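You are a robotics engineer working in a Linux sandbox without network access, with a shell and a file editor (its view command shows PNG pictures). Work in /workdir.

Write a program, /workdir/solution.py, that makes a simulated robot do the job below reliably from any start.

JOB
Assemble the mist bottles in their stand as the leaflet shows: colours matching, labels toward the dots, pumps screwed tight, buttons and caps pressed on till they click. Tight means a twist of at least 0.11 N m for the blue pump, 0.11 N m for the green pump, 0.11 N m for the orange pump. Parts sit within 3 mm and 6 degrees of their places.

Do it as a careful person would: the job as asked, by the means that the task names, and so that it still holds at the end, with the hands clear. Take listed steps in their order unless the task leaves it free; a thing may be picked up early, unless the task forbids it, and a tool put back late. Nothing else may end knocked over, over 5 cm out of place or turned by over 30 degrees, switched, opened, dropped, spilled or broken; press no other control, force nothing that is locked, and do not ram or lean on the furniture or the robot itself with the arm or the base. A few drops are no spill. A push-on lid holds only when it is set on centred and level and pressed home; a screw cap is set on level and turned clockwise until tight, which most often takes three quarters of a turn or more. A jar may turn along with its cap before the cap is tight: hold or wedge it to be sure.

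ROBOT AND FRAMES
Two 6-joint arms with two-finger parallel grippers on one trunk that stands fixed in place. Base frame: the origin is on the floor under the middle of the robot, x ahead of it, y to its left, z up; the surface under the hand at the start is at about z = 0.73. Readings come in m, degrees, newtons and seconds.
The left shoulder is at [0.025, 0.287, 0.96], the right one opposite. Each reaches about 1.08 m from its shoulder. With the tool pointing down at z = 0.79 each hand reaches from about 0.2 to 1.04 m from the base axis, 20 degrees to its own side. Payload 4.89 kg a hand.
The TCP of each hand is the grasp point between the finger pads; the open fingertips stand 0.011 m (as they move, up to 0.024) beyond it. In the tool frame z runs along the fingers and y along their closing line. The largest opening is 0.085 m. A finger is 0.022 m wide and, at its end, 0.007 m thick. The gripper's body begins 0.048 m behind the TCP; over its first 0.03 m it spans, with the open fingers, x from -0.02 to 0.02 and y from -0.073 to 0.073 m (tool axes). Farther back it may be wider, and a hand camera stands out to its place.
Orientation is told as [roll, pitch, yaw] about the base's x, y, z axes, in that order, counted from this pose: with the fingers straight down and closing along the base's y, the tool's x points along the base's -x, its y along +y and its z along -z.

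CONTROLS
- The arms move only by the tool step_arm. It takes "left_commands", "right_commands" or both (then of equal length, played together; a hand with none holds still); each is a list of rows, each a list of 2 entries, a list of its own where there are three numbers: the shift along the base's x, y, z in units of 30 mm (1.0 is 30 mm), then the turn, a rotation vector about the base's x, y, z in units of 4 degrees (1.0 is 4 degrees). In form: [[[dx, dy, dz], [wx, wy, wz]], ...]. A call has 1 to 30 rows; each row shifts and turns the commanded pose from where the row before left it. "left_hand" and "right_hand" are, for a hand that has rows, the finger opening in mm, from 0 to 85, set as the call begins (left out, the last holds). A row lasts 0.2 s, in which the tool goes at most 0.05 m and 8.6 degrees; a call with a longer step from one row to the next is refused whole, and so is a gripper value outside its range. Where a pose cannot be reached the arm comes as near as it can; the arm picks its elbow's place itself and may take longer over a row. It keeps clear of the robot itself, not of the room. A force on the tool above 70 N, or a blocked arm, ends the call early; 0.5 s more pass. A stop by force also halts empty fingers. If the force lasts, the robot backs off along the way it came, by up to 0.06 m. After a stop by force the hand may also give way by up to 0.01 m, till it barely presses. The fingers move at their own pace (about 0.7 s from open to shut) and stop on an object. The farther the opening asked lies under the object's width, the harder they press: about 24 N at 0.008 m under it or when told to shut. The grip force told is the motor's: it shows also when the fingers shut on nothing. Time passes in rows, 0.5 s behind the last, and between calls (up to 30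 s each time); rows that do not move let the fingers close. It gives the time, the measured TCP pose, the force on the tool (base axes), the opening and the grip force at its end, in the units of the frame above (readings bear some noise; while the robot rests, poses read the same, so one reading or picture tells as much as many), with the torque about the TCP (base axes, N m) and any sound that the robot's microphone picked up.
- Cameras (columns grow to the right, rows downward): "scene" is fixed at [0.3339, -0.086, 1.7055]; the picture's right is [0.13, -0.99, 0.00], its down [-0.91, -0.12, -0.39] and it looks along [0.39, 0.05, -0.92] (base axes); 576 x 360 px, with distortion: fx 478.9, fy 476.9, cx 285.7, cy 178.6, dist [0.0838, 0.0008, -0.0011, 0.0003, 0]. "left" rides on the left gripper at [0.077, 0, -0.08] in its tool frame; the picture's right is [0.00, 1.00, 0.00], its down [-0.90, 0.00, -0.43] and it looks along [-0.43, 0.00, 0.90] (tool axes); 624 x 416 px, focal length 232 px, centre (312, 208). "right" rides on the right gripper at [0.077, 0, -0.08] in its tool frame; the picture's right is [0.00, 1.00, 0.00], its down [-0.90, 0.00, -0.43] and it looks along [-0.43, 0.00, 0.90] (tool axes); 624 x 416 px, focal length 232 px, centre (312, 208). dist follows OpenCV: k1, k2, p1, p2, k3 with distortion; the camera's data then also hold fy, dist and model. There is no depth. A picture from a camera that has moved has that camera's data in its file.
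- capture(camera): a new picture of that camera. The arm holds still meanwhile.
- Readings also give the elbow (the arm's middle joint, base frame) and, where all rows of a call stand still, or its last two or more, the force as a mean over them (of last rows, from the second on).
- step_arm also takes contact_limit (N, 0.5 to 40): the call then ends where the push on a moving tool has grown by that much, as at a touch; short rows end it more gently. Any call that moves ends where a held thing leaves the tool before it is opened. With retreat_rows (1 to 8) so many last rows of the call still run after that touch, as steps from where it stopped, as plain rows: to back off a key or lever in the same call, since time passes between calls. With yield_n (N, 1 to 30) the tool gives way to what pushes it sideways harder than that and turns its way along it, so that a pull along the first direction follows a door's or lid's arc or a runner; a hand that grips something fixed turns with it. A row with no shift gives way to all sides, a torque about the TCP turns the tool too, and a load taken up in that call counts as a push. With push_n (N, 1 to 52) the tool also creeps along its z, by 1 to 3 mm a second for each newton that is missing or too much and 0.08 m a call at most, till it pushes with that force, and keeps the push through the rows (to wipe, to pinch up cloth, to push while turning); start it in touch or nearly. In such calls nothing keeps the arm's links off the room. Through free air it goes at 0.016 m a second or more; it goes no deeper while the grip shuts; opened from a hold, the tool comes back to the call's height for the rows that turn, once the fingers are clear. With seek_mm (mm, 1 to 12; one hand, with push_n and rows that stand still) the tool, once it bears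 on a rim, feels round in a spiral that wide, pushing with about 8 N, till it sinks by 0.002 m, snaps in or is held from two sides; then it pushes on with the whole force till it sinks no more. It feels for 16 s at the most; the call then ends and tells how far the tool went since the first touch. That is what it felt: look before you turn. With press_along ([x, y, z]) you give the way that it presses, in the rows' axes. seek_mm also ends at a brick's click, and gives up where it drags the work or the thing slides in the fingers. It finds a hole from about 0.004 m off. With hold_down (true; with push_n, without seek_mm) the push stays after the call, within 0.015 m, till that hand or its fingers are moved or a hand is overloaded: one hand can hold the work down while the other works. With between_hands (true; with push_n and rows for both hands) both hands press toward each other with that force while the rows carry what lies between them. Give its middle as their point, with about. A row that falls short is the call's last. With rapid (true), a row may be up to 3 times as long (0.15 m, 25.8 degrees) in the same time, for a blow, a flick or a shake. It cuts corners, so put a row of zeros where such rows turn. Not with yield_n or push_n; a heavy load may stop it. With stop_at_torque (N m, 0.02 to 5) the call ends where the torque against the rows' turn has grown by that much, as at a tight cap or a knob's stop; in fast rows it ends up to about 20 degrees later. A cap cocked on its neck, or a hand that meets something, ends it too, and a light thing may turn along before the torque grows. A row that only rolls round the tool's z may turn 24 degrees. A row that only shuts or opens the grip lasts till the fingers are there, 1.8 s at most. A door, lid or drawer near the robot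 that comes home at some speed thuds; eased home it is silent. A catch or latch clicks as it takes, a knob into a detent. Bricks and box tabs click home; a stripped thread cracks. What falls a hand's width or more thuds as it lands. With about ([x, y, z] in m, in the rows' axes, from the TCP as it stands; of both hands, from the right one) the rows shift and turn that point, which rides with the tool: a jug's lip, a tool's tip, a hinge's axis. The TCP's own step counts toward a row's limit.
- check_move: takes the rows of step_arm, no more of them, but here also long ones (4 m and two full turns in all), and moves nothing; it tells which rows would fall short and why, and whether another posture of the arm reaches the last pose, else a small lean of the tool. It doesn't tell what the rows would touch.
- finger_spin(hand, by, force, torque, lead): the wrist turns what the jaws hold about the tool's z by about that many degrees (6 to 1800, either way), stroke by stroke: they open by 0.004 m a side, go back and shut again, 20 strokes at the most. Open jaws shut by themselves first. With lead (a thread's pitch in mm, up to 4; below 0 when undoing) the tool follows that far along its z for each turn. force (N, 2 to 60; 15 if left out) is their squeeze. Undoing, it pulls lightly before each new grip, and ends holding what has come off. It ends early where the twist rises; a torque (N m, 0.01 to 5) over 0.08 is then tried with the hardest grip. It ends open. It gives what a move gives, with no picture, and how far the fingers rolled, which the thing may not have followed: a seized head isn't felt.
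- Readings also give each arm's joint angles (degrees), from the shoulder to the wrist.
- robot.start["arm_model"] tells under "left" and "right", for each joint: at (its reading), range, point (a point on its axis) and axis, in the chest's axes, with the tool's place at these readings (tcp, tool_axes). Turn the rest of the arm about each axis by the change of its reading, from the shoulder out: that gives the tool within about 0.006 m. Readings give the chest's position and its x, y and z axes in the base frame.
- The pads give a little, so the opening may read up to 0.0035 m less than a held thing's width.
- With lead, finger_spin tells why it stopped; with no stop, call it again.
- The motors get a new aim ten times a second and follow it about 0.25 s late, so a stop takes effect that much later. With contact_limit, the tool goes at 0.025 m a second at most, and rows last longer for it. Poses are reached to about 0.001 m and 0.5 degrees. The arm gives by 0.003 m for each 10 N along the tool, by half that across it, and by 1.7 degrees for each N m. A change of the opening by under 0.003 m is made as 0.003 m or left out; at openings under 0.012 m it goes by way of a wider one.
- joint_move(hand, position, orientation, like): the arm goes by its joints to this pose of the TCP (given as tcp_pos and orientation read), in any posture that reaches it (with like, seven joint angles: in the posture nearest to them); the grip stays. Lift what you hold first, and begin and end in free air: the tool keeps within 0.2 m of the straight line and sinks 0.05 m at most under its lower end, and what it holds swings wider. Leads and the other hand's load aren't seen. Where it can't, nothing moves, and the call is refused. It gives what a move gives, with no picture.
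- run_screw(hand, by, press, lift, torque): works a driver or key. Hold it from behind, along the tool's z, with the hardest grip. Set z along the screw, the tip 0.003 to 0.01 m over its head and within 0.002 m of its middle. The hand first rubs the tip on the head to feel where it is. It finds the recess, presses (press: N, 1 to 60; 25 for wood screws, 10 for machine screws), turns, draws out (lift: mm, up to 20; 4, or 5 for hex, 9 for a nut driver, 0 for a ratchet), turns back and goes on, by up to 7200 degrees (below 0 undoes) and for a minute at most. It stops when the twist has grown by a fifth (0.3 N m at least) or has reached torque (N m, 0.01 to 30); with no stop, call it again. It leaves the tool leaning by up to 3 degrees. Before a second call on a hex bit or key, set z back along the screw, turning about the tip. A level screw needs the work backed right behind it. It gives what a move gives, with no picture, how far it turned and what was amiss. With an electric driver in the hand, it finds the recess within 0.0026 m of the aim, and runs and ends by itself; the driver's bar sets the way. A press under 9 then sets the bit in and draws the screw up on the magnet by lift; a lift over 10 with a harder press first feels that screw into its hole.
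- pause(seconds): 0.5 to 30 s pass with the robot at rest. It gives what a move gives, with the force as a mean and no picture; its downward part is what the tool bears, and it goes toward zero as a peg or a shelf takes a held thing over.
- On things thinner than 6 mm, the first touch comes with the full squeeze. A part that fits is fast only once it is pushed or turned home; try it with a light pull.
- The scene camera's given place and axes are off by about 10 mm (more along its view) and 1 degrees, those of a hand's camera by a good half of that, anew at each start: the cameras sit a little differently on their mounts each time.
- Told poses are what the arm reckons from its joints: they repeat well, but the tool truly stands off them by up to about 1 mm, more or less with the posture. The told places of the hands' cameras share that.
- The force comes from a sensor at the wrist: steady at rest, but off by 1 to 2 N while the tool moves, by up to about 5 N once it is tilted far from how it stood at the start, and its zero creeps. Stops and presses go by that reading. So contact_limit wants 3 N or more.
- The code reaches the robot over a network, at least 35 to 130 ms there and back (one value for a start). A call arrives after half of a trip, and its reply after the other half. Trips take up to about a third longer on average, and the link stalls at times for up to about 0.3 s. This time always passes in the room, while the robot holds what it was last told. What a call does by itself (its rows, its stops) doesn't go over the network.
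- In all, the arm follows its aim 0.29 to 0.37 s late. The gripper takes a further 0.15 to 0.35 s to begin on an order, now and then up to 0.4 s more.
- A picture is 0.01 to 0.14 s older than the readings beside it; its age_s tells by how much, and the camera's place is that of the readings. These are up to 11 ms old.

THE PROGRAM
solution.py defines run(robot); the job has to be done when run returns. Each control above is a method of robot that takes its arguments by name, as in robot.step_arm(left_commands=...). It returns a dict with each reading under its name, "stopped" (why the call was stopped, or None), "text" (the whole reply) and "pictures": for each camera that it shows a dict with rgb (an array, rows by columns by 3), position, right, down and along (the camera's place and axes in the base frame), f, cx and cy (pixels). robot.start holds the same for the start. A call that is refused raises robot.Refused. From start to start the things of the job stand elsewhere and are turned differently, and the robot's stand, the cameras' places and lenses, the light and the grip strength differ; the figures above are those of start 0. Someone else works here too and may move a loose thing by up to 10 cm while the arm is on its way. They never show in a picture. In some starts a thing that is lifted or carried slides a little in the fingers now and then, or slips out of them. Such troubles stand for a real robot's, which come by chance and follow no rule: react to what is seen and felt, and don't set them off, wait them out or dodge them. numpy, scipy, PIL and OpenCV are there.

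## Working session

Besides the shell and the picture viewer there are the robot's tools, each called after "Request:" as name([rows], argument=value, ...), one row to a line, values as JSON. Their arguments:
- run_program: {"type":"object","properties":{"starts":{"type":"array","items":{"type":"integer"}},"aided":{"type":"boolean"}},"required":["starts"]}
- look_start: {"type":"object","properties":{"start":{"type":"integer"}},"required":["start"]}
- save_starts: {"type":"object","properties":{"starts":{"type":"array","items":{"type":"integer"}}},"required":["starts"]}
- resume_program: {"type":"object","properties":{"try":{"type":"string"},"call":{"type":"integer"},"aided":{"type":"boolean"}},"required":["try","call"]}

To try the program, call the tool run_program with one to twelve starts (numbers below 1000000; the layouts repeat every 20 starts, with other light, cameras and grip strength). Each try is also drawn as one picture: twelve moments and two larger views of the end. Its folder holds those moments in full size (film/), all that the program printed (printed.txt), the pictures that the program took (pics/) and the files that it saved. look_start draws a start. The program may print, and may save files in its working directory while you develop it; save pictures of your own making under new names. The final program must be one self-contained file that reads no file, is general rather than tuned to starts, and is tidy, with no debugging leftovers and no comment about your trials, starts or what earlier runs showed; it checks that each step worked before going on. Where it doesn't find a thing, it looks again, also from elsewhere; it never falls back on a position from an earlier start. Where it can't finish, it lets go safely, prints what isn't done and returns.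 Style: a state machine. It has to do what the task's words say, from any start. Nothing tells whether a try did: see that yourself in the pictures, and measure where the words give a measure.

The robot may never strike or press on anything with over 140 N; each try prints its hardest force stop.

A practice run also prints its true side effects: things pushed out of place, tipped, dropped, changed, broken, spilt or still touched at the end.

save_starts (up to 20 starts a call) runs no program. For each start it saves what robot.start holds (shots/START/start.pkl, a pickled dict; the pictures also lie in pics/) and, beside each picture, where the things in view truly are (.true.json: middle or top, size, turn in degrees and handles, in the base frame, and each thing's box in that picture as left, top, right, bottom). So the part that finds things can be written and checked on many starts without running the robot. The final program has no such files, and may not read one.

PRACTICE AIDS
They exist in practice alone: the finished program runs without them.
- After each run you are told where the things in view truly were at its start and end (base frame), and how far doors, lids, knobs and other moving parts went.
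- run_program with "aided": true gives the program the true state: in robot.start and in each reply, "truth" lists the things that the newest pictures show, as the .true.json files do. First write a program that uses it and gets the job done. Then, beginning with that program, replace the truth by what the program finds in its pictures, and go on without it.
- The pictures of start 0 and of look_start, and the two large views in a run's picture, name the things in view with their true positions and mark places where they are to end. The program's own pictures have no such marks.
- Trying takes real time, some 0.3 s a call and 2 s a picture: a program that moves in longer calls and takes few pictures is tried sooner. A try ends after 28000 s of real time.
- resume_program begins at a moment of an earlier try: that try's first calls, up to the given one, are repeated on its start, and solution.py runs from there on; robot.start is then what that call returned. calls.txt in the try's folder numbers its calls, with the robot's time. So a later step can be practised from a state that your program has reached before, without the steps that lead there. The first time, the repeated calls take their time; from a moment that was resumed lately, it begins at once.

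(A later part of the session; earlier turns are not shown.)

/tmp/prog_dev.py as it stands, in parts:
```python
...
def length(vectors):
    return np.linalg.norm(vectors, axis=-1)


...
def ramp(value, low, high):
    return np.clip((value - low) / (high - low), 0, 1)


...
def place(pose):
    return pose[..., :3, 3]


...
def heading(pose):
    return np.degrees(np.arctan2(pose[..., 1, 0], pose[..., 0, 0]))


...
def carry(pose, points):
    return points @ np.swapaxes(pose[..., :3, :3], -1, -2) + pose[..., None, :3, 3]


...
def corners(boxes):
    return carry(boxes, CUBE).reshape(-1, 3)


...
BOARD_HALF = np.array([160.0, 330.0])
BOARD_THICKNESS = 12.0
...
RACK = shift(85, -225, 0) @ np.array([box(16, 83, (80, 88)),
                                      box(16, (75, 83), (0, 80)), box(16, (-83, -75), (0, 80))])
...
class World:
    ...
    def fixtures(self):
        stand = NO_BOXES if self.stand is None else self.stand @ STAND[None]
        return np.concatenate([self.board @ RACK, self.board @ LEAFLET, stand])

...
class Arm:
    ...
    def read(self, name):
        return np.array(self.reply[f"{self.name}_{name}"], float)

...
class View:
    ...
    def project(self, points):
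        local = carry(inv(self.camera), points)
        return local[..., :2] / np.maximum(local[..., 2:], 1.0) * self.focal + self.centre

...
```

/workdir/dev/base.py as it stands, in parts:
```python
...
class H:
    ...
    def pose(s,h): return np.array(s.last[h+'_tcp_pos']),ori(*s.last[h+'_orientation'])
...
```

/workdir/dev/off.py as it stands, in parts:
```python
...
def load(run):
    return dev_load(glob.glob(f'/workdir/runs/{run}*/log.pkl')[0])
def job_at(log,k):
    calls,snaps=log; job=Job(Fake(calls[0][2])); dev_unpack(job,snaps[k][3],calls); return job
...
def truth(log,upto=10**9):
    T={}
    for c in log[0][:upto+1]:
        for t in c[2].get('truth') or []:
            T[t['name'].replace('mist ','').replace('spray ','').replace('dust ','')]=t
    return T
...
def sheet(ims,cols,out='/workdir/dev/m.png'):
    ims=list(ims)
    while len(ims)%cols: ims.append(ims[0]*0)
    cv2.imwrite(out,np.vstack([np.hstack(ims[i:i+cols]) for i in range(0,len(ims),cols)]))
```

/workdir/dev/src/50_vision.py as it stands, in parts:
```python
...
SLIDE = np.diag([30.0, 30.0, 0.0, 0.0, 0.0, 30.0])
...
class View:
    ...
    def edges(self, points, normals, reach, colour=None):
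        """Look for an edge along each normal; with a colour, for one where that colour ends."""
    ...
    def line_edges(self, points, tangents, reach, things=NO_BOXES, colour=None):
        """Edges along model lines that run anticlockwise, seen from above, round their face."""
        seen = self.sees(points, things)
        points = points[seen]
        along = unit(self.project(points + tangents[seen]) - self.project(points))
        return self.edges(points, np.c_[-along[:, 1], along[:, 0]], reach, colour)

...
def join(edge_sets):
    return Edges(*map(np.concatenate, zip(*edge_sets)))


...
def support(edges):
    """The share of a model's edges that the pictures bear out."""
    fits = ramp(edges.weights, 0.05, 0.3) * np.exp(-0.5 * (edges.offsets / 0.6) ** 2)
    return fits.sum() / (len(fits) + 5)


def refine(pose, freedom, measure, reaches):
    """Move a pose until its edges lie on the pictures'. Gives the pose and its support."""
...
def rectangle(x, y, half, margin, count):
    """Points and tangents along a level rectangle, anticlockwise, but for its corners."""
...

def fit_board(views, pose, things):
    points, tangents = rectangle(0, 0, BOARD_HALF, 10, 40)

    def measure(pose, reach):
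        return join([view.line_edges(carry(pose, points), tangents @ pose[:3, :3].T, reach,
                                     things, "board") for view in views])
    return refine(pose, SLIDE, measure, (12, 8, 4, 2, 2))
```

```bash
cd /workdir; cat dev/t11.py dev/t12.py dev/t15.py; ls runs; ls runs/011_start9 | head; ls runs/011_start9/pics | wc -l
```

```text
from off import *
ims=[]
for run in sys.argv[2:]:
    log=load(run)
    for k,s in enumerate(log[1]):
        if s[1]!='LOOK': continue
        job=job_at(log,k);p=job.part
        if p.kind.name not in sys.argv[1].split(','): continue
        for v in (job.close_views+job.close_views[-1:]*3)[:3]:
            f=Finder(job.world,p,[v]);e=f.measure(p.pose,2)
            good=(e.weights>.2)&(abs(e.offsets)<.7)
            size=2.3*v.focal*length(p.kind.points).max()/length(v.eye-place(p.pose))*1.2
            ims.append(tile(v,place(p.pose),size,200/size,[(e.points[good],(0,255,0)),(e.points[~good],(0,0,255))],f'{run[4:]} {p.name} {support(e):.2f}')[:199,:199])
sheet(ims,9)
from off import *
from scipy.optimize import least_squares
items=[]
for run in ['011_start2','011_start9','011_start16','011_start4']:
    log=load(run);T=truth(log)
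    for k,s in enumerate(log[1]):
        if s[1]!='LOOK': continue
        job=job_at(log,k);p=job.part
        t=T[p.name];err=place(p.pose)-1000*np.array(t['centre'])
        if length(err[:2])>9 or not job.close_views or (t['tilt']%90>3 and t['tilt']%90<87): continue
        items.append((run,job,p,t))
def ratio(v,p,pose,sign,hole,things):
    k=p.kind
    inner=np.concatenate([ring(hole*f,sign*k.half_length,12) for f in(.2,.45,.7)]);rim=ring((hole+k.radius)/2+(.3 if k is BUTTON else 0),sign*k.half_length,24)
    a,b=carry(pose,inner),carry(pose,rim);c=sign*axis(pose)@unit(v.eye-place(pose))
    if c<.3 or v.sees(np.r_[a,b],things).mean()<.9: return None
    A,B=(v.sample(v.tone,v.project(x)).sum(-1)**2 for x in(a,b))
    return round(float(c),2),round(float(np.median(A)/np.median(B)),2)
for run,job,p,t in items:
    if p.kind in(BUTTON,CAP):
        th=job.world.things([p])
        r={s:[x for v in job.close_views if (x:=ratio(v,p,p.pose,s,2.7 if p.kind is BUTTON else 8.75,th))] for s in(1,-1)}
        print(run[4:],p.name,t['tilt'],r)
        m={s:np.mean([x[1] for x in r[s]]) if r[s] else .8 for s in r}
        if m[1]<m[-1]: p.pose=p.pose@turn(X,180.)
def shape(kind,q):
    if kind is BUTTON: r,lo,hi,c=q; return [np.r_[ring(r,lo),ring(r,hi-c),ring(r-c,hi)]]
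    if kind is CAP: r,r2,lo,hi,c=q; return [np.r_[ring(r,lo),ring(r2,hi-c),ring(r2-c,hi)]]
    if kind is PUMP: r,hi,r2,hi2,c=q; return [np.r_[ring(r,-9),ring(r,hi-c),ring(r-c,hi)],np.r_[ring(r2,9),ring(r2,hi2-c),ring(r2-c,hi2)]]
    h,top,c,r,hi=q
    sq=lambda z:np.array([(sx*(h-c*a),sy*(h-c*(1-a)),z) for sx in(-1,1) for sy in(-1,1) for a in(0,1)])
    return [np.r_[sq(-46),sq(top)],np.r_[ring(r,46),ring(r,hi)]]
for kind,q in((BUTTON,[7,-7,7,.8]),(CAP,[11,10.5,-14.5,14.5,.6]),(PUMP,[12.8,9,8.75,18,.6]),(BOTTLE,[17.5,46,.5,10,60])):
    q=np.array(q,float);its=[(job,p,v,p.pose.copy()) for _,job,p,_ in items if p.kind is kind for v in job.close_views]
    for it in range(5):
        kind.hulls=shape(kind,q);J=[];R=[];W=[];S=[];D=[]
        for n,(job,p,v,pose) in enumerate(its):
            f=Finder(job.world,p,[v]);fr=np.c_[np.r_[v.camera[:3,:2].T*3,[ORIGIN]],[ORIGIN,ORIGIN,Z*1]]
            pose,b=refine(pose,fr,f.measure,(3,2,2));its[n]=job,p,v,pose;S.append(b);D.append(length(place(pose)-place(p.pose)))
            e=f.measure(pose,2)
            # slopes by support function
            nn=unit(e.pulls)@pose[:3,:3];loc=carry(inv(pose),e.points);H0=shape(kind,q)
            own=np.argmin([np.abs((nn@h.T).max(1)-(nn*loc).sum(1)) for h in H0],0)
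            sup=lambda H:np.array([(nn@h.T).max(1) for h in H])[own,np.arange(len(own))]
            j=np.stack([(sup(shape(kind,q+.05*d))-sup(H0))/.05*length(e.pulls) for d in np.eye(len(q))],1)
            A=leverage(e,place(pose))@fr.T;w=e.weights/(1+(e.offsets/.7)**2)**2
            Pj=A@np.linalg.solve(A.T@(w[:,None]*A)+np.eye(3),A.T*w)
            J.append(j-Pj@j);R.append(e.offsets-Pj@e.offsets);W.append(w)
        J,R,W=map(np.concatenate,(J,R,W));q+=np.linalg.solve(J.T@(W[:,None]*J)+np.eye(len(q))*3,J.T@(W*R))
    print(kind.name,q,'support',np.percentile(S,[10,50,90]),'shift',np.percentile(D,[50,90,100]),'rms',np.sqrt((W*R*R).sum()/W.sum()))
from off import *
import time
for run in sys.argv[1:]:
    log=load(run);T=truth(log);job=job_at(log,2);w=job.world
    print(run,len(job.views))
    for p in w.parts: p.pose=None
    for p in w.parts:
        t0=time.time();f=Finder(w,p,job.views);tr=1000*np.array(T[p.name]['centre']);o=[];best=None
        for point,views in f.hints():
            n=len(views);views=sorted(views,key=lambda v:length(v.eye-point))[:3]
            pose,b=Finder(w,p,views).fit_at(point);ok=length((place(pose)-tr)[:2])<9
            o.append('%s%s z%d n%d b%.2f%s'%('*' if ok else '',place(pose)[:2].round(),pose[2,3],n,b,' gone' if f.is_gone(pose) else ''))
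            if ok and p.kind is BOTTLE and best is None: best=pose
        p.pose=best
        print('  ',p.name,'%.1fs'%(time.time()-t0),' | '.join(o))
002_start1
003_start0
004_start0
005_start0
006_start0
007_start0
008_start0
010_start0
011_start16
011_start2
011_start4
011_start9
calls.txt
film
film.png
log.pkl
pics
printed.txt
solution.py
94
```

View /workdir/start0/pics/000_scene.png

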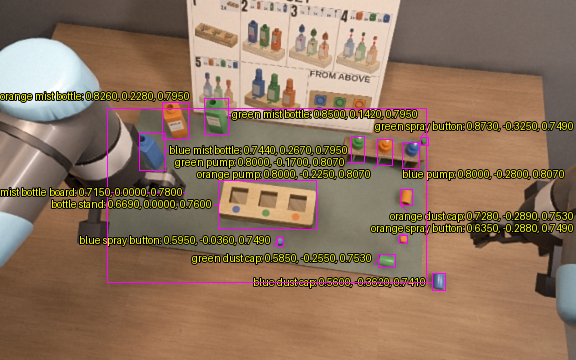

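```bash
cd /workdir/dev; python t15.py 011_start2 011_start9 011_start16 011_start4; cat ../runs/011_start9/printed.txt | head -60
```

```text
011_start2 14
   blue bottle 2.6s [606. 216.] z758 n3 b0.17 | *[590. 244.] z787 n3 b0.66 | [ 502. -243.] z758 n7 b0.07 gone
   green bottle 1.4s *[670. 144.] z787 n7 b0.55 | [694. 160.] z758 n2 b0.61 | [ 870. -331.] z775 n1 b0.20
   orange bottle 1.4s *[726. 201.] z787 n4 b0.56 | [745. 230.] z758 n2 b0.26 | [794. 275.] z775 n2 b0.27
   blue pump 1.0s [ 506. -232.] z753 n8 b0.36 | *[ 703. -330.] z838 n3 b0.56
   green pump 1.8s *[ 701. -219.] z838 n6 b0.55 | [ 580. -370.] z753 n5 b0.34 | [ 576. -399.] z741 n4 b0.21
   orange pump 1.8s *[ 701. -275.] z838 n5 b0.50 | [ 761. -290.] z753 n3 b0.50 | [ 779. -306.] z741 n3 b0.48
   blue button 1.0s *[ 464. -151.] z748 n9 b0.58 | [ 454. -156.] z736 n6 b0.38 | [ 521. -241.] z748 n1 b0.56
   green button 0.4s *[ 427. -331.] z736 n4 b0.75
   orange button 1.2s *[ 740. -324.] z748 n5 b0.66 | [ 564. -119.] z784 n3 b0.31 | [564.   7.] z784 n2 b0.32
   blue cap 1.0s *[ 510. -234.] z752 n8 b0.65 | [ 700. -329.] z843 n3 b0.33
   green cap 1.5s [ 701. -220.] z840 n6 b0.34 | *[ 579. -374.] z752 n5 b0.62 | [ 576. -391.] z740 n4 b0.39
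   orange cap 1.4s [ 701. -272.] z843 n5 b0.37 | *[ 763. -289.] z752 n3 b0.63 | [ 785. -308.] z740 n3 b0.43
011_start9 13
   blue bottle 1.7s [675. 364.] z758 n4 b0.49 | *[655. 343.] z786 n3 b0.46 | *[657. 341.] z786 n2 b0.79
   green bottle 1.8s *[731.  -4.] z786 n9 b0.50 | [761.  -5.] z758 n5 b0.18 | [ 921. -242.] z774 n2 b0.17
   orange bottle 2.1s *[435. 182.] z746 n5 b0.50 | [462. 188.] z774 n2 b0.19 | [404. 178.] z774 n3 b0.22
   blue pump 1.3s [635. -77.] z753 n10 b0.32 | *[ 751. -230.] z837 n3 b0.57
   green pump 1.9s *[ 751. -122.] z837 n7 b0.50 | [ 847. -289.] z741 n3 b0.34 | [ 833. -267.] z753 n3 b0.26
   orange pump 2.0s *[ 753. -178.] z837 n5 b0.56 | [ 621. -239.] z753 n5 b0.39 | [628.  45.] z789 n2 b0.23
   blue button 1.1s *[ 514. -265.] z747 n4 b0.76 | [ 506. -279.] z735 n3 b0.52 | [637. -77.] z747 n1 b0.45
   green button 1.2s *[ 693. -306.] z735 n6 b0.57 | [ 689. -283.] z747 n5 b0.16 | [ 850. -297.] z735 n2 b0.33
   orange button 1.2s *[542.  69.] z747 n10 b0.54 | [619.  46.] z783 n2 b0.16 | [619. 102.] z783 n1 b0.34
   blue cap 1.5s *[635. -80.] z751 n10 b0.58 | [ 748. -230.] z843 n3 b0.36 | [ 509. -265.] z755 n2 b0.25
   green cap 1.6s [ 749. -120.] z843 n7 b0.33 | [ 846. -288.] z739 n3 b0.29 | [ 824. -263.] z751 n3 b0.19
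   orange cap 1.9s [ 753. -178.] z839 n5 b0.40 | *[ 618. -240.] z751 n5 b0.72 | [625.  50.] z787 n3 b0.20 gone
011_start16 13
   blue bottle 1.0s *[609. 215.] z786 n4 b0.70 | [599. 236.] z757 n1 b0.23 | [582. 297.] z745 n1 b0.29
   green bottle 1.6s *[706. -39.] z786 n8 b0.52 | [737. -43.] z757 n5 b0.25 | [ 521. -188.] z757 n7 b0.11 gone
   orange bottle 0.7s *[774. 264.] z786 n4 b0.80 | [808. 305.] z774 n2 b0.45 | *[761. 259.] z786 n1 b0.21
   blue pump 0.7s [ 542. -252.] z753 n6 b0.38 | *[ 749. -333.] z837 n2 b0.59
   green pump 0.7s [ 529. -189.] z753 n8 b0.42 | *[ 750. -222.] z837 n5 b0.55
   orange pump 0.8s *[ 749. -278.] z837 n2 b0.64 | [ 786. -319.] z753 n2 b0.42 | [ 634. -113.] z789 n1 b0.39
   blue button 0.1s 
   green button 0.6s *[ 504. -136.] z747 n8 b0.56 | *[ 505. -138.] z735 n4 b0.63 | [ 536. -194.] z747 n1 b0.64
   orange button 0.9s *[ 506. -220.] z747 n6 b0.62 | [ 614. -124.] z783 n4 b0.36 | [ 498. -228.] z735 n3 b0.52
   blue cap 0.8s *[ 545. -252.] z751 n6 b0.63 | [ 748. -331.] z839 n2 b0.33 | [ 753. -338.] z839 n2 b0.32
   green cap 0.6s *[ 526. -190.] z751 n8 b0.70 | [ 748. -220.] z842 n5 b0.28
   orange cap 0.8s [ 748. -276.] z839 n2 b0.40 | *[ 792. -321.] z751 n3 b0.61 | [ 747. -277.] z842 n2 b0.35
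011_start4 13
   blue bottle 2.0s *[566. 280.] z787 n4 b0.55 | [555. 312.] z758 n2 b0.19 | [562. 267.] z758 n2 b0.19
   green bottle 1.8s *[756. 166.] z787 n9 b0.65 | [784. 188.] z758 n6 b0.22 | [ 914. -228.] z775 n2 b0.15
   orange bottle 1.2s *[419. 243.] z746 n4 b0.62 | [449. 210.] z775 n3 b0.07 | [ 897. -312.] z775 n1 b0.10
   blue pump 1.6s [ 538. -253.] z754 n4 b0.44 | *[ 753. -229.] z838 n2 b0.55 | [ 537. -277.] z742 n3 b0.30
   green pump 0.7s *[ 752. -119.] z838 n5 b0.68 | [ 719. -313.] z742 n2 b0.36
   orange pump 1.4s [ 695. -185.] z754 n8 b0.33 | *[ 753. -175.] z838 n3 b0.57 | [242.  51.] z742 n1 b0.28
   blue button 0.5s *[ 601. -252.] z748 n4 b0.70
   green button 0.9s *[625. -87.] z748 n10 b0.64 | [ 727. -344.] z736 n1 b0.37 | [ 726. -311.] z736 n2 b0.27
   orange button 1.2s *[ 515. -115.] z748 n6 b0.68 | [ 505. -122.] z736 n3 b0.36 | [631.  46.] z784 n2 b0.32 gone
   blue cap 1.2s *[ 542. -255.] z752 n4 b0.63 | [ 752. -230.] z840 n2 b0.32 | [ 752. -230.] z840 n2 b0.32
   green cap 1.6s [ 752. -117.] z843 n5 b0.32 | [631. -92.] z752 n7 b0.13 | [ 720. -317.] z740 n3 b0.30
   orange cap 1.4s *[ 692. -184.] z752 n8 b0.61 | [ 745. -169.] z840 n3 b0.39 | [ 752. -171.] z843 n2 b0.53
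[0] t=0 real=1 cpu=1 FIND_STAND  left
[4] t=5 real=14 cpu=6 CALIBRATE  left
[28] t=60 real=87 cpu=27 SURVEY  right
[30] t=81 real=98 cpu=28 CHOOSE  right
green button [ 693.  -299.9  736. ] 0 0.41
[37] t=100 real=113 cpu=30 LOOK green button right
green cap [ 840.7 -279.5  740.3] 90 0.18
[43] t=120 real=128 cpu=32 LOOK green cap right
blue button [ 515.6 -261.3  747.2] 0 0.48
[49] t=136 real=142 cpu=35 LOOK blue button right
orange cap [ 619.4 -237.   751.9] 90 0.41
[55] t=150 real=153 cpu=37 LOOK orange cap right
orange pump [ 750.5 -174.1  836.2] 0 0.39
[61] t=163 real=167 cpu=41 LOOK orange pump right
blue cap [635.5 -79.2 751.8] 90 0.58
[67] t=176 real=180 cpu=43 LOOK blue cap right
green bottle [730.8  -2.6 785.3] 0 0.41
[73] t=189 real=194 cpu=47 LOOK green bottle right
orange button [542.2  69.5 748.2] 0 0.64
[80] t=206 real=212 cpu=48 LOOK orange button left
orange bottle [435.4 180.1 746.7] 90 0.38
[86] t=220 real=226 cpu=51 LOOK orange bottle left
blue bottle [656.1 341.2 786.2] 0 0.35
[92] t=232 real=237 cpu=54 LOOK blue bottle left
```

```bash
cd /workdir/dev; cat list.py; for i in 0 1 2 3 4 5 6 7 8 9 10 11 12 13 14 15 16 17 18 19; do python list.py $i; done | head -80
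```

```text
import pickle, numpy as np, cv2, json,sys
for s in map(int,sys.argv[1:]):
    T={}
    for cam in ['scene','left','right']:
        for t in json.load(open(f'shots/{s}/pics/000_{cam}.true.json'))['things']: T[t['name']]=t
    b=T['mist bottle board']['centre']
    print(s,'board',b[:2],T['mist bottle board']['yaw'],'stand',np.round(np.array(T['bottle stand']['centre'])-b,3)[:2],T['bottle stand']['yaw'], [ (c,np.round(np.array(T[c+' pump']['centre'])-b,3)[:2].tolist()) for c in ['blue','green','orange'] if c+' pump' in T], [n for n in T if not any(k in n for k in ['mist bottle','pump','button','cap','stand'])])
    for k in ['mist bottle','spray button','dust cap']:
        o='   '+k[-6:]
        for c in ['blue','green','orange']:
            t=T.get(c+' '+k)
            if t is None: o+='   MISSING   '; continue
            o+=' | %.3f %.3f %.3f y%4d t%3d'%(t['centre'][0]-b[0],t['centre'][1]-b[1],t['centre'][2],t['yaw'],t['tilt'])
        print(o)Traceback (most recent call last):
  File "/workdir/dev/list.py", line 5, in <module>
    for t in json.load(open(f'shots/{s}/pics/000_{cam}.true.json'))['things']: T[t['name']]=t
                       ~~~~^^^^^^^^^^^^^^^^^^^^^^^^^^^^^^^^^^^^^^^
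FileNotFoundError: [Errno 2] No such file or directory: 'shots/0/pics/000_scene.true.json'
Traceback (most recent call last):
  File "/workdir/dev/list.py", line 5, in <module>
    for t in json.load(open(f'shots/{s}/pics/000_{cam}.true.json'))['things']: T[t['name']]=t
                       ~~~~^^^^^^^^^^^^^^^^^^^^^^^^^^^^^^^^^^^^^^^
FileNotFoundError: [Errno 2] No such file or directory: 'shots/1/pics/000_scene.true.json'
Traceback (most recent call last):
  File "/workdir/dev/list.py", line 5, in <module>
    for t in json.load(open(f'shots/{s}/pics/000_{cam}.true.json'))['things']: T[t['name']]=t
                       ~~~~^^^^^^^^^^^^^^^^^^^^^^^^^^^^^^^^^^^^^^^
FileNotFoundError: [Errno 2] No such file or directory: 'shots/2/pics/000_scene.true.json'
Traceback (most recent call last):
  File "/workdir/dev/list.py", line 5, in <module>
    for t in json.load(open(f'shots/{s}/pics/000_{cam}.true.json'))['things']: T[t['name']]=t
                       ~~~~^^^^^^^^^^^^^^^^^^^^^^^^^^^^^^^^^^^^^^^
FileNotFoundError: [Errno 2] No such file or directory: 'shots/3/pics/000_scene.true.json'
Traceback (most recent call last):
  File "/workdir/dev/list.py", line 5, in <module>
    for t in json.load(open(f'shots/{s}/pics/000_{cam}.true.json'))['things']: T[t['name']]=t
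                       ~~~~^^^^^^^^^^^^^^^^^^^^^^^^^^^^^^^^^^^^^^^
FileNotFoundError: [Errno 2] No such file or directory: 'shots/4/pics/000_scene.true.json'
Traceback (most recent call last):
  File "/workdir/dev/list.py", line 5, in <module>
    for t in json.load(open(f'shots/{s}/pics/000_{cam}.true.json'))['things']: T[t['name']]=t
                       ~~~~^^^^^^^^^^^^^^^^^^^^^^^^^^^^^^^^^^^^^^^
FileNotFoundError: [Errno 2] No such file or directory: 'shots/5/pics/000_scene.true.json'
Traceback (most recent call last):
  File "/workdir/dev/list.py", line 5, in <module>
    for t in json.load(open(f'shots/{s}/pics/000_{cam}.true.json'))['things']: T[t['name']]=t
                       ~~~~^^^^^^^^^^^^^^^^^^^^^^^^^^^^^^^^^^^^^^^
FileNotFoundError: [Errno 2] No such file or directory: 'shots/6/pics/000_scene.true.json'
Traceback (most recent call last):
  File "/workdir/dev/list.py", line 5, in <module>
    for t in json.load(open(f'shots/{s}/pics/000_{cam}.true.json'))['things']: T[t['name']]=t
                       ~~~~^^^^^^^^^^^^^^^^^^^^^^^^^^^^^^^^^^^^^^^
FileNotFoundError: [Errno 2] No such file or directory: 'shots/7/pics/000_scene.true.json'
Traceback (most recent call last):
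  File "/workdir/dev/list.py", line 5, in <module>
    for t in json.load(open(f'shots/{s}/pics/000_{cam}.true.json'))['things']: T[t['name']]=t
                       ~~~~^^^^^^^^^^^^^^^^^^^^^^^^^^^^^^^^^^^^^^^
FileNotFoundError: [Errno 2] No such file or directory: 'shots/8/pics/000_scene.true.json'
Traceback (most recent call last):
  File "/workdir/dev/list.py", line 5, in <module>
    for t in json.load(open(f'shots/{s}/pics/000_{cam}.true.json'))['things']: T[t['name']]=t
                       ~~~~^^^^^^^^^^^^^^^^^^^^^^^^^^^^^^^^^^^^^^^
FileNotFoundError: [Errno 2] No such file or directory: 'shots/9/pics/000_scene.true.json'
Traceback (most recent call last):
  File "/workdir/dev/list.py", line 5, in <module>
    for t in json.load(open(f'shots/{s}/pics/000_{cam}.true.json'))['things']: T[t['name']]=t
                       ~~~~^^^^^^^^^^^^^^^^^^^^^^^^^^^^^^^^^^^^^^^
FileNotFoundError: [Errno 2] No such file or directory: 'shots/10/pics/000_scene.true.json'
Traceback (most recent call last):
  File "/workdir/dev/list.py", line 5, in <module>
    for t in json.load(open(f'shots/{s}/pics/000_{cam}.true.json'))['things']: T[t['name']]=t
                       ~~~~^^^^^^^^^^^^^^^^^^^^^^^^^^^^^^^^^^^^^^^
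FileNotFoundError: [Errno 2] No such file or directory: 'shots/11/pics/000_scene.true.json'
Traceback (most recent call last):
  File "/workdir/dev/list.py", line 5, in <module>
    for t in json.load(open(f'shots/{s}/pics/000_{cam}.true.json'))['things']: T[t['name']]=t
                       ~~~~^^^^^^^^^^^^^^^^^^^^^^^^^^^^^^^^^^^^^^^
FileNotFoundError: [Errno 2] No such file or directory: 'shots/12/pics/000_scene.true.json'
Traceback (most recent call last):
  File "/workdir/dev/list.py", line 5, in <module>
    for t in json.load(open(f'shots/{s}/pics/000_{cam}.true.json'))['things']: T[t['name']]=t
                       ~~~~^^^^^^^^^^^^^^^^^^^^^^^^^^^^^^^^^^^^^^^
FileNotFoundError: [Errno 2] No such file or directory: 'shots/13/pics/000_scene.true.json'
Traceback (most recent call last):
  File "/workdir/dev/list.py", line 5, in <module>
    for t in json.load(open(f'shots/{s}/pics/000_{cam}.true.json'))['things']: T[t['name']]=t
                       ~~~~^^^^^^^^^^^^^^^^^^^^^^^^^^^^^^^^^^^^^^^
FileNotFoundError: [Errno 2] No such file or directory: 'shots/14/pics/000_scene.true.json'
Traceback (most recent call last):
  File "/workdir/dev/list.py", line 5, in <module>
    for t in json.load(open(f'shots/{s}/pics/000_{cam}.true.json'))['things']: T[t['name']]=t
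                       ~~~~^^^^^^^^^^^^^^^^^^^^^^^^^^^^^^^^^^^^^^^
FileNotFoundError: [Errno 2] No such file or directory: 'shots/15/pics/000_scene.true.json'
Traceback (most recent call last):
  File "/workdir/dev/list.py", line 5, in <module>
    for t in json.load(open(f'shots/{s}/pics/000_{cam}.true.json'))['things']: T[t['name']]=t
                       ~~~~^^^^^^^^^^^^^^^^^^^^^^^^^^^^^^^^^^^^^^^
FileNotFoundError: [Errno 2] No such file or directory: 'shots/16/pics/000_scene.true.json'
Traceback (most recent call last):
  File "/workdir/dev/list.py", line 5, in <module>
    for t in json.load(open(f'shots/{s}/pics/000_{cam}.true.json'))['things']: T[t['name']]=t
                       ~~~~^^^^^^^^^^^^^^^^^^^^^^^^^^^^^^^^^^^^^^^
FileNotFoundError: [Errno 2] No such file or directory: 'shots/17/pics/000_scene.true.json'
Traceback (most recent call last):
  File "/workdir/dev/list.py", line 5, in <module>
    for t in json.load(open(f'shots/{s}/pics/000_{cam}.true.json'))['things']: T[t['name']]=t
                       ~~~~^^^^^^^^^^^^^^^^^^^^^^^^^^^^^^^^^^^^^^^
FileNotFoundError: [Errno 2] No such file or directory: 'shots/18/pics/000_scene.true.json'
Traceback (most recent call last):
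  File "/workdir/dev/list.py", line 5, in <module>
    for t in json.load(open(f'shots/{s}/pics/000_{cam}.true.json'))['things']: T[t['name']]=t
                       ~~~~^^^^^^^^^^^^^^^^^^^^^^^^^^^^^^^^^^^^^^^
FileNotFoundError: [Errno 2] No such file or directory: 'shots/19/pics/000_scene.true.json'
```

```bash
cd /workdir; python dev/list.py 0 1 2 3 4 5 6 7 8 9 10 11 12 13 14 15 16 17 18 19 | grep -v board | cut -c1-130
```

```text
   bottle | 0.029 0.267 0.795 y 159 t  0 | 0.135 0.142 0.795 y -95 t  0 | 0.111 0.228 0.795 y -68 t  0
   button | -0.120 -0.036 0.749 y  77 t  0 | 0.158 -0.325 0.749 y -97 t  0 | -0.080 -0.288 0.749 y-135 t  0
   st cap | -0.155 -0.362 0.741 y -92 t 90 | -0.130 -0.255 0.753 y  88 t 90 | 0.013 -0.289 0.753 y 173 t 90
   bottle | 0.096 0.275 0.795 y 116 t  0 | 0.101 -0.094 0.795 y-163 t  0 | -0.147 0.026 0.795 y -73 t  0
   button | 0.057 -0.315 0.749 y -32 t  0 | -0.087 -0.196 0.749 y 111 t  0 | -0.110 0.114 0.749 y -39 t  0
   st cap | -0.061 -0.142 0.753 y -97 t 90 | 0.042 -0.264 0.753 y 143 t 90 | -0.211 -0.075 0.741 y   1 t 90
   bottle | -0.024 0.292 0.795 y 121 t  0 | 0.056 0.191 0.795 y 125 t  0 | 0.112 0.249 0.795 y  92 t  0
   button | -0.152 -0.101 0.749 y 176 t  0 | -0.190 -0.281 0.737 y-169 t 90 | 0.123 -0.275 0.749 y 131 t  0
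   st cap | -0.107 -0.183 0.753 y-123 t 90 | -0.037 -0.326 0.753 y 160 t 90 | 0.147 -0.241 0.753 y-176 t 90
   bottle | -0.001 0.308 0.795 y-133 t  0 | 0.072 0.073 0.795 y  38 t  0 | 0.073 0.264 0.795 y 137 t  0
   button | 0.151 -0.281 0.749 y  46 t  0 | -0.173 -0.135 0.737 y -43 t  0 | -0.129 0.162 0.749 y -70 t  0
   st cap | -0.066 -0.305 0.753 y 161 t 90 | -0.178 -0.188 0.744 y-168 t180 | -0.152 -0.225 0.753 y 120 t 90
   bottle | -0.099 0.229 0.795 y 167 t  0 | 0.090 0.115 0.795 y -21 t  0 | -0.253 0.194 0.747 y  83 t 90
   button | -0.067 -0.303 0.749 y 171 t  0 | -0.040 -0.137 0.749 y -67 t  0 | -0.150 -0.165 0.749 y -71 t  0
   st cap | -0.126 -0.305 0.753 y-112 t 90 | 0.046 -0.360 0.744 y-101 t180 | 0.024 -0.235 0.753 y-105 t 90
   bottle | -0.131 0.217 0.795 y 116 t  0 | 0.131 -0.024 0.795 y 127 t  0 | -0.091 0.397 0.747 y  91 t 90
   button | -0.126 0.083 0.749 y  28 t  0 | -0.145 -0.249 0.749 y -34 t  0 | -0.118 -0.016 0.749 y -81 t  0
   st cap | -0.089 -0.282 0.753 y 154 t 90 | -0.156 -0.322 0.753 y 152 t 90 | -0.036 -0.285 0.753 y 164 t 90
   bottle | 0.067 0.297 0.795 y 178 t  0 | 0.129 0.200 0.795 y  84 t  0 | -0.141 0.029 0.795 y-136 t  0
   button | -0.152 -0.292 0.749 y  77 t  0 | -0.082 -0.136 0.749 y  57 t  0 | -0.072 -0.197 0.749 y-130 t  0
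   st cap | -0.155 -0.080 0.753 y-113 t 90 | 0.125 -0.358 0.744 y -84 t180 | 0.006 -0.258 0.753 y 128 t 90
   bottle | -0.138 0.260 0.795 y  -4 t  0 | -0.006 0.211 0.795 y  46 t  0 | -0.100 0.323 0.795 y 152 t  0
   button | 0.042 -0.227 0.749 y 124 t  0 | -0.131 0.027 0.749 y 153 t  0 | -0.153 -0.150 0.749 y  12 t  0
   st cap | 0.131 -0.271 0.753 y 114 t 90 | 0.128 -0.230 0.753 y -79 t 90 | -0.132 -0.271 0.753 y -48 t 90
   bottle | -0.135 0.167 0.795 y -96 t  0 | 0.018 0.195 0.795 y  56 t  0 | -0.008 0.293 0.795 y 142 t  0
   button | -0.112 0.105 0.749 y  80 t  0 | -0.126 -0.231 0.749 y  50 t  0 | -0.155 -0.133 0.749 y 119 t  0
   st cap | -0.079 -0.188 0.753 y-102 t 90 | 0.136 -0.272 0.753 y -84 t 90 | -0.143 -0.003 0.753 y  58 t 90
   bottle | -0.009 0.291 0.795 y-103 t  0 | 0.066 -0.054 0.795 y-169 t  0 | -0.237 0.130 0.747 y 101 t 90
   button | -0.150 -0.312 0.749 y  39 t  0 | 0.027 -0.351 0.737 y 147 t180 | -0.123 0.020 0.749 y 143 t  0
   st cap | -0.030 -0.130 0.753 y 165 t 90 | 0.175 -0.326 0.746 y  21 t 62 | -0.047 -0.287 0.753 y-130 t 90
   bottle | -0.139 0.094 0.795 y  46 t  0 | 0.131 0.126 0.795 y 176 t  0 | 0.102 0.242 0.795 y -19 t  0
   button | -0.119 -0.058 0.749 y  41 t  0 | -0.115 0.007 0.749 y  39 t  0 | 0.025 -0.260 0.749 y 138 t  0
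   st cap | -0.125 -0.179 0.753 y -79 t 90 | -0.062 -0.251 0.753 y-120 t 90 | -0.179 -0.229 0.741 y 177 t 90
   bottle | 0.079 0.303 0.795 y-103 t  0 | 0.131 0.015 0.795 y -86 t  0 | -0.150 0.069 0.795 y-155 t  0
   button | 0.016 -0.249 0.749 y-106 t  0 | -0.061 -0.302 0.749 y 178 t  0 | 0.130 -0.249 0.749 y-173 t  0
   st cap | -0.094 -0.224 0.753 y  13 t 90 | 0.180 -0.298 0.741 y  -4 t 90 | -0.129 -0.044 0.753 y  30 t 90
   bottle | -0.120 0.247 0.795 y -84 t  0 | 0.102 -0.011 0.795 y-120 t  0 | -0.140 0.025 0.795 y 114 t  0
   button | 0.131 -0.242 0.749 y  41 t  0 | -0.133 -0.098 0.749 y  59 t  0 | -0.108 0.086 0.749 y 125 t  0
   st cap | -0.077 -0.249 0.753 y 114 t 90 | -0.133 -0.236 0.753 y  65 t 90 | -0.110 -0.313 0.753 y  50 t 90
   bottle | -0.156 0.281 0.795 y  22 t  0 | 0.109 0.181 0.795 y 157 t  0 | 0.081 0.281 0.795 y 110 t  0
   button | -0.128 -0.292 0.749 y-117 t  0 | -0.073 -0.286 0.749 y 127 t  0 | -0.048 0.124 0.749 y -41 t  0
   st cap | -0.060 -0.248 0.753 y   0 t 90 | -0.130 0.016 0.753 y 165 t 90 | 0.131 -0.251 0.753 y 127 t 90
   bottle | -0.047 0.294 0.795 y -18 t  0 | 0.053 0.159 0.795 y  21 t  0 | -0.047 0.139 0.795 y  53 t  0
   button | -0.124 0.100 0.749 y-109 t  0 | -0.046 -0.127 0.749 y-144 t  0 | -0.142 -0.171 0.749 y  87 t  0
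   st cap | -0.115 -0.098 0.753 y-142 t 90 | 0.044 -0.254 0.753 y -11 t 90 | -0.018 -0.372 0.741 y -75 t 90
   bottle | -0.067 0.266 0.795 y -84 t  0 | 0.122 0.165 0.795 y  55 t  0 | 0.013 0.253 0.795 y 111 t  0
   button | -0.148 -0.048 0.749 y 161 t  0 | -0.048 -0.160 0.749 y  85 t  0 | -0.057 -0.192 0.749 y 100 t  0
   st cap | -0.086 -0.126 0.753 y 177 t 90 | -0.305 -0.007 0.741 y 169 t 90 | -0.058 -0.229 0.753 y-122 t 90
   bottle | -0.060 0.265 0.795 y-126 t  0 | 0.041 0.012 0.795 y  72 t  0 | 0.102 0.313 0.795 y 158 t  0
   button | 0.148 -0.358 0.739 y  72 t135 | -0.159 -0.085 0.749 y -58 t  0 | -0.157 -0.171 0.749 y-175 t  0
   st cap | -0.118 -0.202 0.753 y-176 t 90 | -0.138 -0.140 0.753 y 177 t 90 | 0.126 -0.265 0.753 y -44 t 90
   bottle | 0.094 0.273 0.795 y  67 t  0 | 0.066 0.179 0.795 y 147 t  0 | -0.159 0.234 0.795 y -35 t  0
   button | -0.097 -0.245 0.749 y  91 t  0 | -0.095 -0.339 0.737 y  33 t  0 | 0.149 -0.229 0.749 y -72 t  0
   st cap | -0.154 0.144 0.753 y 137 t 90 | -0.115 -0.171 0.753 y 157 t 90 | -0.143 -0.290 0.753 y 140 t 90
   bottle | -0.041 0.278 0.795 y   9 t  0 | 0.068 0.014 0.795 y  -2 t  0 | -0.137 0.261 0.795 y   9 t  0
   button | -0.138 -0.074 0.749 y-122 t  0 | -0.071 -0.200 0.749 y-125 t  0 | -0.125 -0.350 0.737 y-177 t 90
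   st cap | 0.141 -0.225 0.753 y 140 t 90 | 0.045 -0.313 0.753 y 149 t 90 | -0.060 -0.317 0.753 y 174 t 90
   bottle | -0.047 0.408 0.747 y  59 t 90 | 0.112 0.022 0.795 y 151 t  0 | -0.096 0.137 0.795 y 167 t  0
   button | -0.156 -0.194 0.749 y-122 t  0 | -0.147 -0.084 0.749 y-123 t  0 | -0.036 -0.348 0.737 y  -2 t 90
   st cap | -0.153 0.023 0.753 y 158 t 90 | -0.063 -0.125 0.753 y -48 t 90 | 0.146 -0.273 0.753 y-180 t 90
```

```bash
cd /workdir/dev; python t11.py button,cap 011_start9 011_start16 011_start4
```

```text
(no output)
```

View /workdir/dev/m.png

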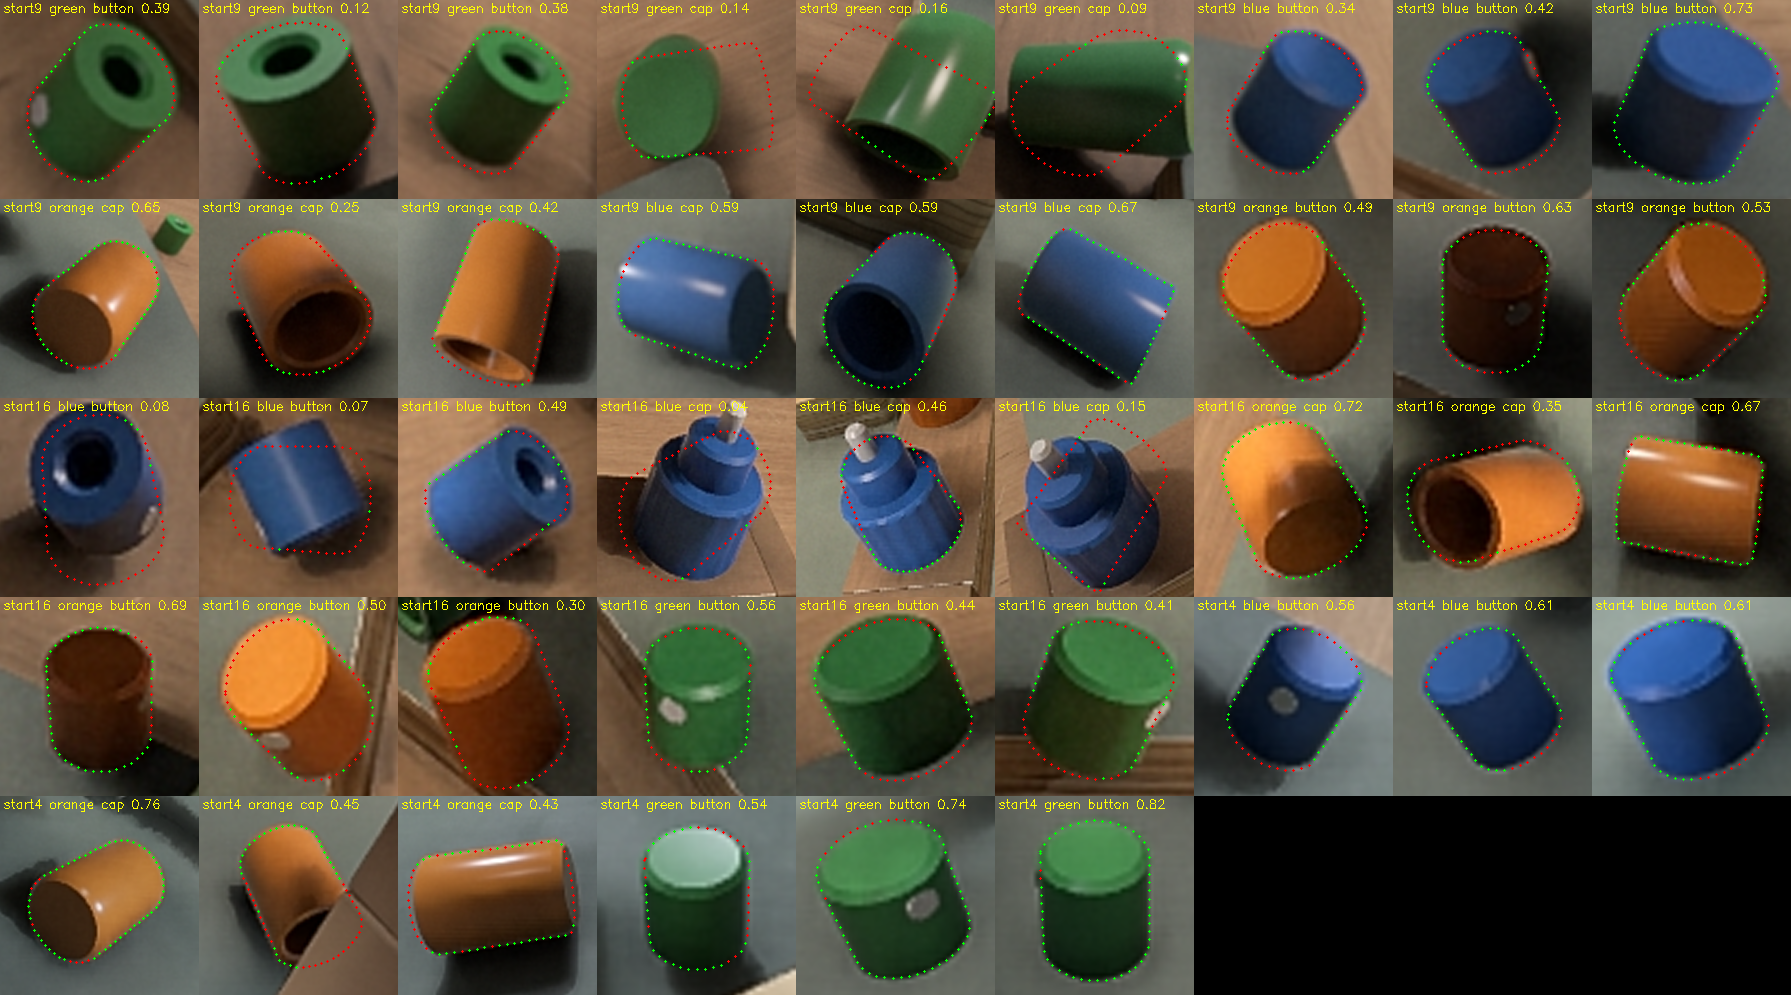

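```bash
cd /workdir/dev; python - <<'E'
import re
p='src/50_vision.py'; s=open(p).read()
s=s.replace('''    fits = ramp(edges.weights, 0.05, 0.3) * np.exp(-0.5 * (edges.offsets / 0.6) ** 2)
''','''    slack = np.hypot(0.5, 0.45 * length(edges.pulls))
    fits = ramp(edges.weights, 0.05, 0.3) * np.exp(-0.5 * (edges.offsets / slack) ** 2)
''')
old=s[s.index('def fit_board'):]
new='''def fit_board(views, pose, things):
    points, tangents = rectangle(0, 0, BOARD_HALF, 10, 40)

    def outline(view, pose, reach):
        top, along = carry(pose, points), tangents @ pose[:3, :3].T
        side_shows = ((view.eye - top) * np.cross(along, Z)).sum(1, keepdims=True) > 0
        return view.line_edges(top - side_shows * BOARD_THICKNESS * Z, along, reach, things, "board")

    return refine(pose, SLIDE, lambda pose, reach: join([outline(view, pose, reach)
                                                         for view in views]), (12, 8, 4, 2, 2))


'''
s=s.replace(old,new); open(p,'w').write(s)
E
cat > t16.py <<'E'
from off import *
for run in sys.argv[1:]:
    log=load(run);T=truth(log);job=job_at(log,2);w=job.world
    b=1000*np.array(T['bottle board']['centre']); st=1000*np.array(T['bottle stand']['centre'])
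    p,s=fit_board(job.views,w.board,w.fixtures())
    print(run,(place(w.board)-b)[:2],heading(w.board).round(2),'->',(place(p)-b)[:2],heading(p).round(2),round(s,2),'stand',(place(w.stand)-st)[:2],w.stand[2,3].round(1),heading(w.stand).round(2),T['bottle board']['yaw'])
E
python t16.py 011_start2 011_start9 011_start16 011_start4;  python t15.py 011_start2 011_start9
```

```text
011_start2 [0.79 1.47] 0.27 -> [1.27 1.45] 0.32 0.47 stand [ 0.96 -0.06] 777.0 0.28 -90.0
011_start9 [0.36 0.26] -0.05 -> [0.31 0.26] -0.08 0.48 stand [0.43 0.91] 776.5 -0.16 -90.0
011_start16 [ 0.63 -3.29] -0.73 -> [ 1.   -3.28] -0.64 0.43 stand [0.88 0.02] 776.2 -0.68 -90.0
011_start4 [1.42 1.33] 0.29 -> [1.39 1.33] 0.26 0.53 stand [-0.66  0.08] 777.5 0.26 -90.0
011_start2 14
   blue bottle 1.6s [606. 216.] z758 n3 b0.18 | *[590. 244.] z787 n3 b0.70 | [ 502. -243.] z758 n7 b0.08 gone
   green bottle 1.5s *[670. 144.] z787 n7 b0.60 | [694. 160.] z758 n2 b0.61 | [ 870. -331.] z775 n1 b0.19
   orange bottle 1.5s *[726. 201.] z787 n4 b0.58 | [745. 230.] z758 n2 b0.27 | [794. 275.] z775 n2 b0.27
   blue pump 1.1s [ 506. -232.] z753 n8 b0.42 | *[ 703. -330.] z838 n3 b0.60
   green pump 1.7s *[ 701. -219.] z838 n6 b0.66 | [ 580. -370.] z753 n5 b0.36 | [ 576. -399.] z741 n4 b0.22
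   orange pump 1.3s *[ 701. -275.] z838 n5 b0.58 | [ 761. -290.] z753 n3 b0.50 | [ 779. -306.] z741 n3 b0.48
   blue button 0.7s *[ 464. -151.] z748 n9 b0.61 | [ 454. -156.] z736 n6 b0.39 | [ 521. -241.] z748 n1 b0.56
   green button 0.3s *[ 427. -331.] z736 n4 b0.77
   orange button 0.9s *[ 740. -324.] z748 n5 b0.66 | [ 564. -119.] z784 n3 b0.33 | [564.   7.] z784 n2 b0.34
   blue cap 0.8s *[ 510. -234.] z752 n8 b0.73 | [ 700. -329.] z843 n3 b0.35
   green cap 1.0s [ 701. -220.] z840 n6 b0.39 | *[ 579. -374.] z752 n5 b0.64 | [ 576. -391.] z740 n4 b0.41
   orange cap 1.0s [ 701. -272.] z843 n5 b0.44 | *[ 763. -289.] z752 n3 b0.64 | [ 785. -308.] z740 n3 b0.43
011_start9 13
   blue bottle 1.1s [675. 364.] z758 n4 b0.51 | *[655. 343.] z786 n3 b0.48 | *[657. 341.] z786 n2 b0.78
   green bottle 1.3s *[731.  -4.] z786 n9 b0.57 | [761.  -5.] z758 n5 b0.18 | [ 921. -242.] z774 n2 b0.17
   orange bottle 1.2s *[435. 182.] z746 n5 b0.54 | [462. 188.] z774 n2 b0.20 | [404. 178.] z774 n3 b0.24
   blue pump 0.8s [635. -77.] z753 n10 b0.36 | *[ 751. -230.] z837 n3 b0.60
   green pump 1.2s *[ 751. -122.] z837 n7 b0.55 | [ 847. -289.] z741 n3 b0.35 | [ 833. -267.] z753 n3 b0.27
   orange pump 1.2s *[ 753. -178.] z837 n5 b0.60 | [ 621. -239.] z753 n5 b0.42 | [628.  45.] z789 n2 b0.25
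   blue button 0.8s *[ 514. -265.] z747 n4 b0.76 | [ 506. -281.] z735 n3 b0.53 | [637. -77.] z747 n1 b0.46
   green button 0.7s *[ 693. -306.] z735 n6 b0.59 | [ 689. -284.] z747 n5 b0.17 | [ 850. -297.] z735 n2 b0.33
   orange button 0.7s *[542.  69.] z747 n10 b0.64 | [619.  46.] z783 n2 b0.17 | [619. 102.] z783 n1 b0.36
   blue cap 0.9s *[635. -80.] z751 n10 b0.63 | [ 748. -230.] z843 n3 b0.37 | [ 509. -265.] z755 n2 b0.26
   green cap 1.0s [ 749. -120.] z843 n7 b0.38 | [ 846. -288.] z739 n3 b0.30 | [ 824. -263.] z751 n3 b0.19
   orange cap 1.5s [ 753. -178.] z839 n5 b0.43 | *[ 618. -240.] z751 n5 b0.74 | [632.  44.] z787 n3 b0.22 gone
```

```bash
cd /workdir; python dev/list.py 2 9 16 4 22 29 36 24 | grep board | cut -c1-200; cd dev; cat > t17.py <<'E'
from off import *
log=load(sys.argv[1]);T=truth(log);job=job_at(log,2);w=job.world
print(T['bottle board'],T['bottle stand'])
p,s=fit_board(job.views,w.board,w.fixtures())
points, tangents = rectangle(0, 0, BOARD_HALF, 10, 40)
ims=[]
for v in job.views[:12:2]:
    top, along = carry(p, points), tangents @ p[:3, :3].T
    ss = ((v.eye - top) * np.cross(along, Z)).sum(1, keepdims=True) > 0
    e=v.line_edges(top - ss * BOARD_THICKNESS * Z, along, 3, w.fixtures(), "board")
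    im=np.ascontiguousarray(v.rgb[...,::-1])
    for q,o,ww in zip(v.project(e.points),e.offsets,e.weights): cv2.circle(im,tuple(np.int32(q.round())),1,(0,255,0) if abs(o)<.7 and ww>.2 else (0,0,255),-1)
    for q in v.project(corners(p@RACK)): cv2.circle(im,tuple(np.int32(q.round())),1,(255,255,0),-1)
    ims.append(im)
sheet(ims,3)
E
python t17.py 011_start16
```

```text
2 board [0.615, -0.05] -90.0 stand [-0.046  0.   ] -90.0 [('blue', [0.085, -0.28]), ('green', [0.085, -0.17]), ('orange', [0.085, -0.225])] []
9 board [0.665, 0.05] -90.0 stand [-0.046  0.   ] -90.0 [('blue', [0.085, -0.28]), ('green', [0.085, -0.17]), ('orange', [0.085, -0.225])] []
16 board [0.665, -0.05] -90.0 stand [-0.046  0.   ] -90.0 [('blue', [0.085, -0.28]), ('green', [0.085, -0.17]), ('orange', [0.085, -0.225])] []
4 board [0.665, 0.05] -90.0 stand [-0.046  0.   ] -90.0 [('blue', [0.085, -0.28]), ('green', [0.085, -0.17]), ('orange', [0.085, -0.225])] []
22 board [0.615, -0.05] -90.0 stand [-0.046  0.   ] -90.0 [('blue', [0.085, -0.28]), ('green', [0.085, -0.17]), ('orange', [0.085, -0.225])] []
29 board [0.665, 0.05] -90.0 stand [-0.046  0.   ] -90.0 [('blue', [0.085, -0.28]), ('green', [0.085, -0.17]), ('orange', [0.085, -0.225])] []
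36 board [0.665, -0.05] -90.0 stand [-0.046  0.   ] -90.0 [('blue', [0.085, -0.28]), ('green', [0.085, -0.17]), ('orange', [0.085, -0.225])] []
24 board [0.665, 0.05] -90.0 stand [-0.046  0.   ] -90.0 [('blue', [0.085, -0.28]), ('green', [0.085, -0.17]), ('orange', [0.085, -0.225])] []
{'name': 'mist bottle board', 'centre': [0.665, -0.05, 0.78], 'size': [0.66, 0.32, 0.1], 'yaw': -90.0, 'tilt': 0, 'foot_top_z': [0.73, 0.83]} {'name': 'bottle stand', 'centre': [0.619, -0.05, 0.76], 'size': [0.196, 0.076, 0.036], 'yaw': -90.0, 'tilt': 0, 'foot_top_z': [0.742, 0.778]}
```

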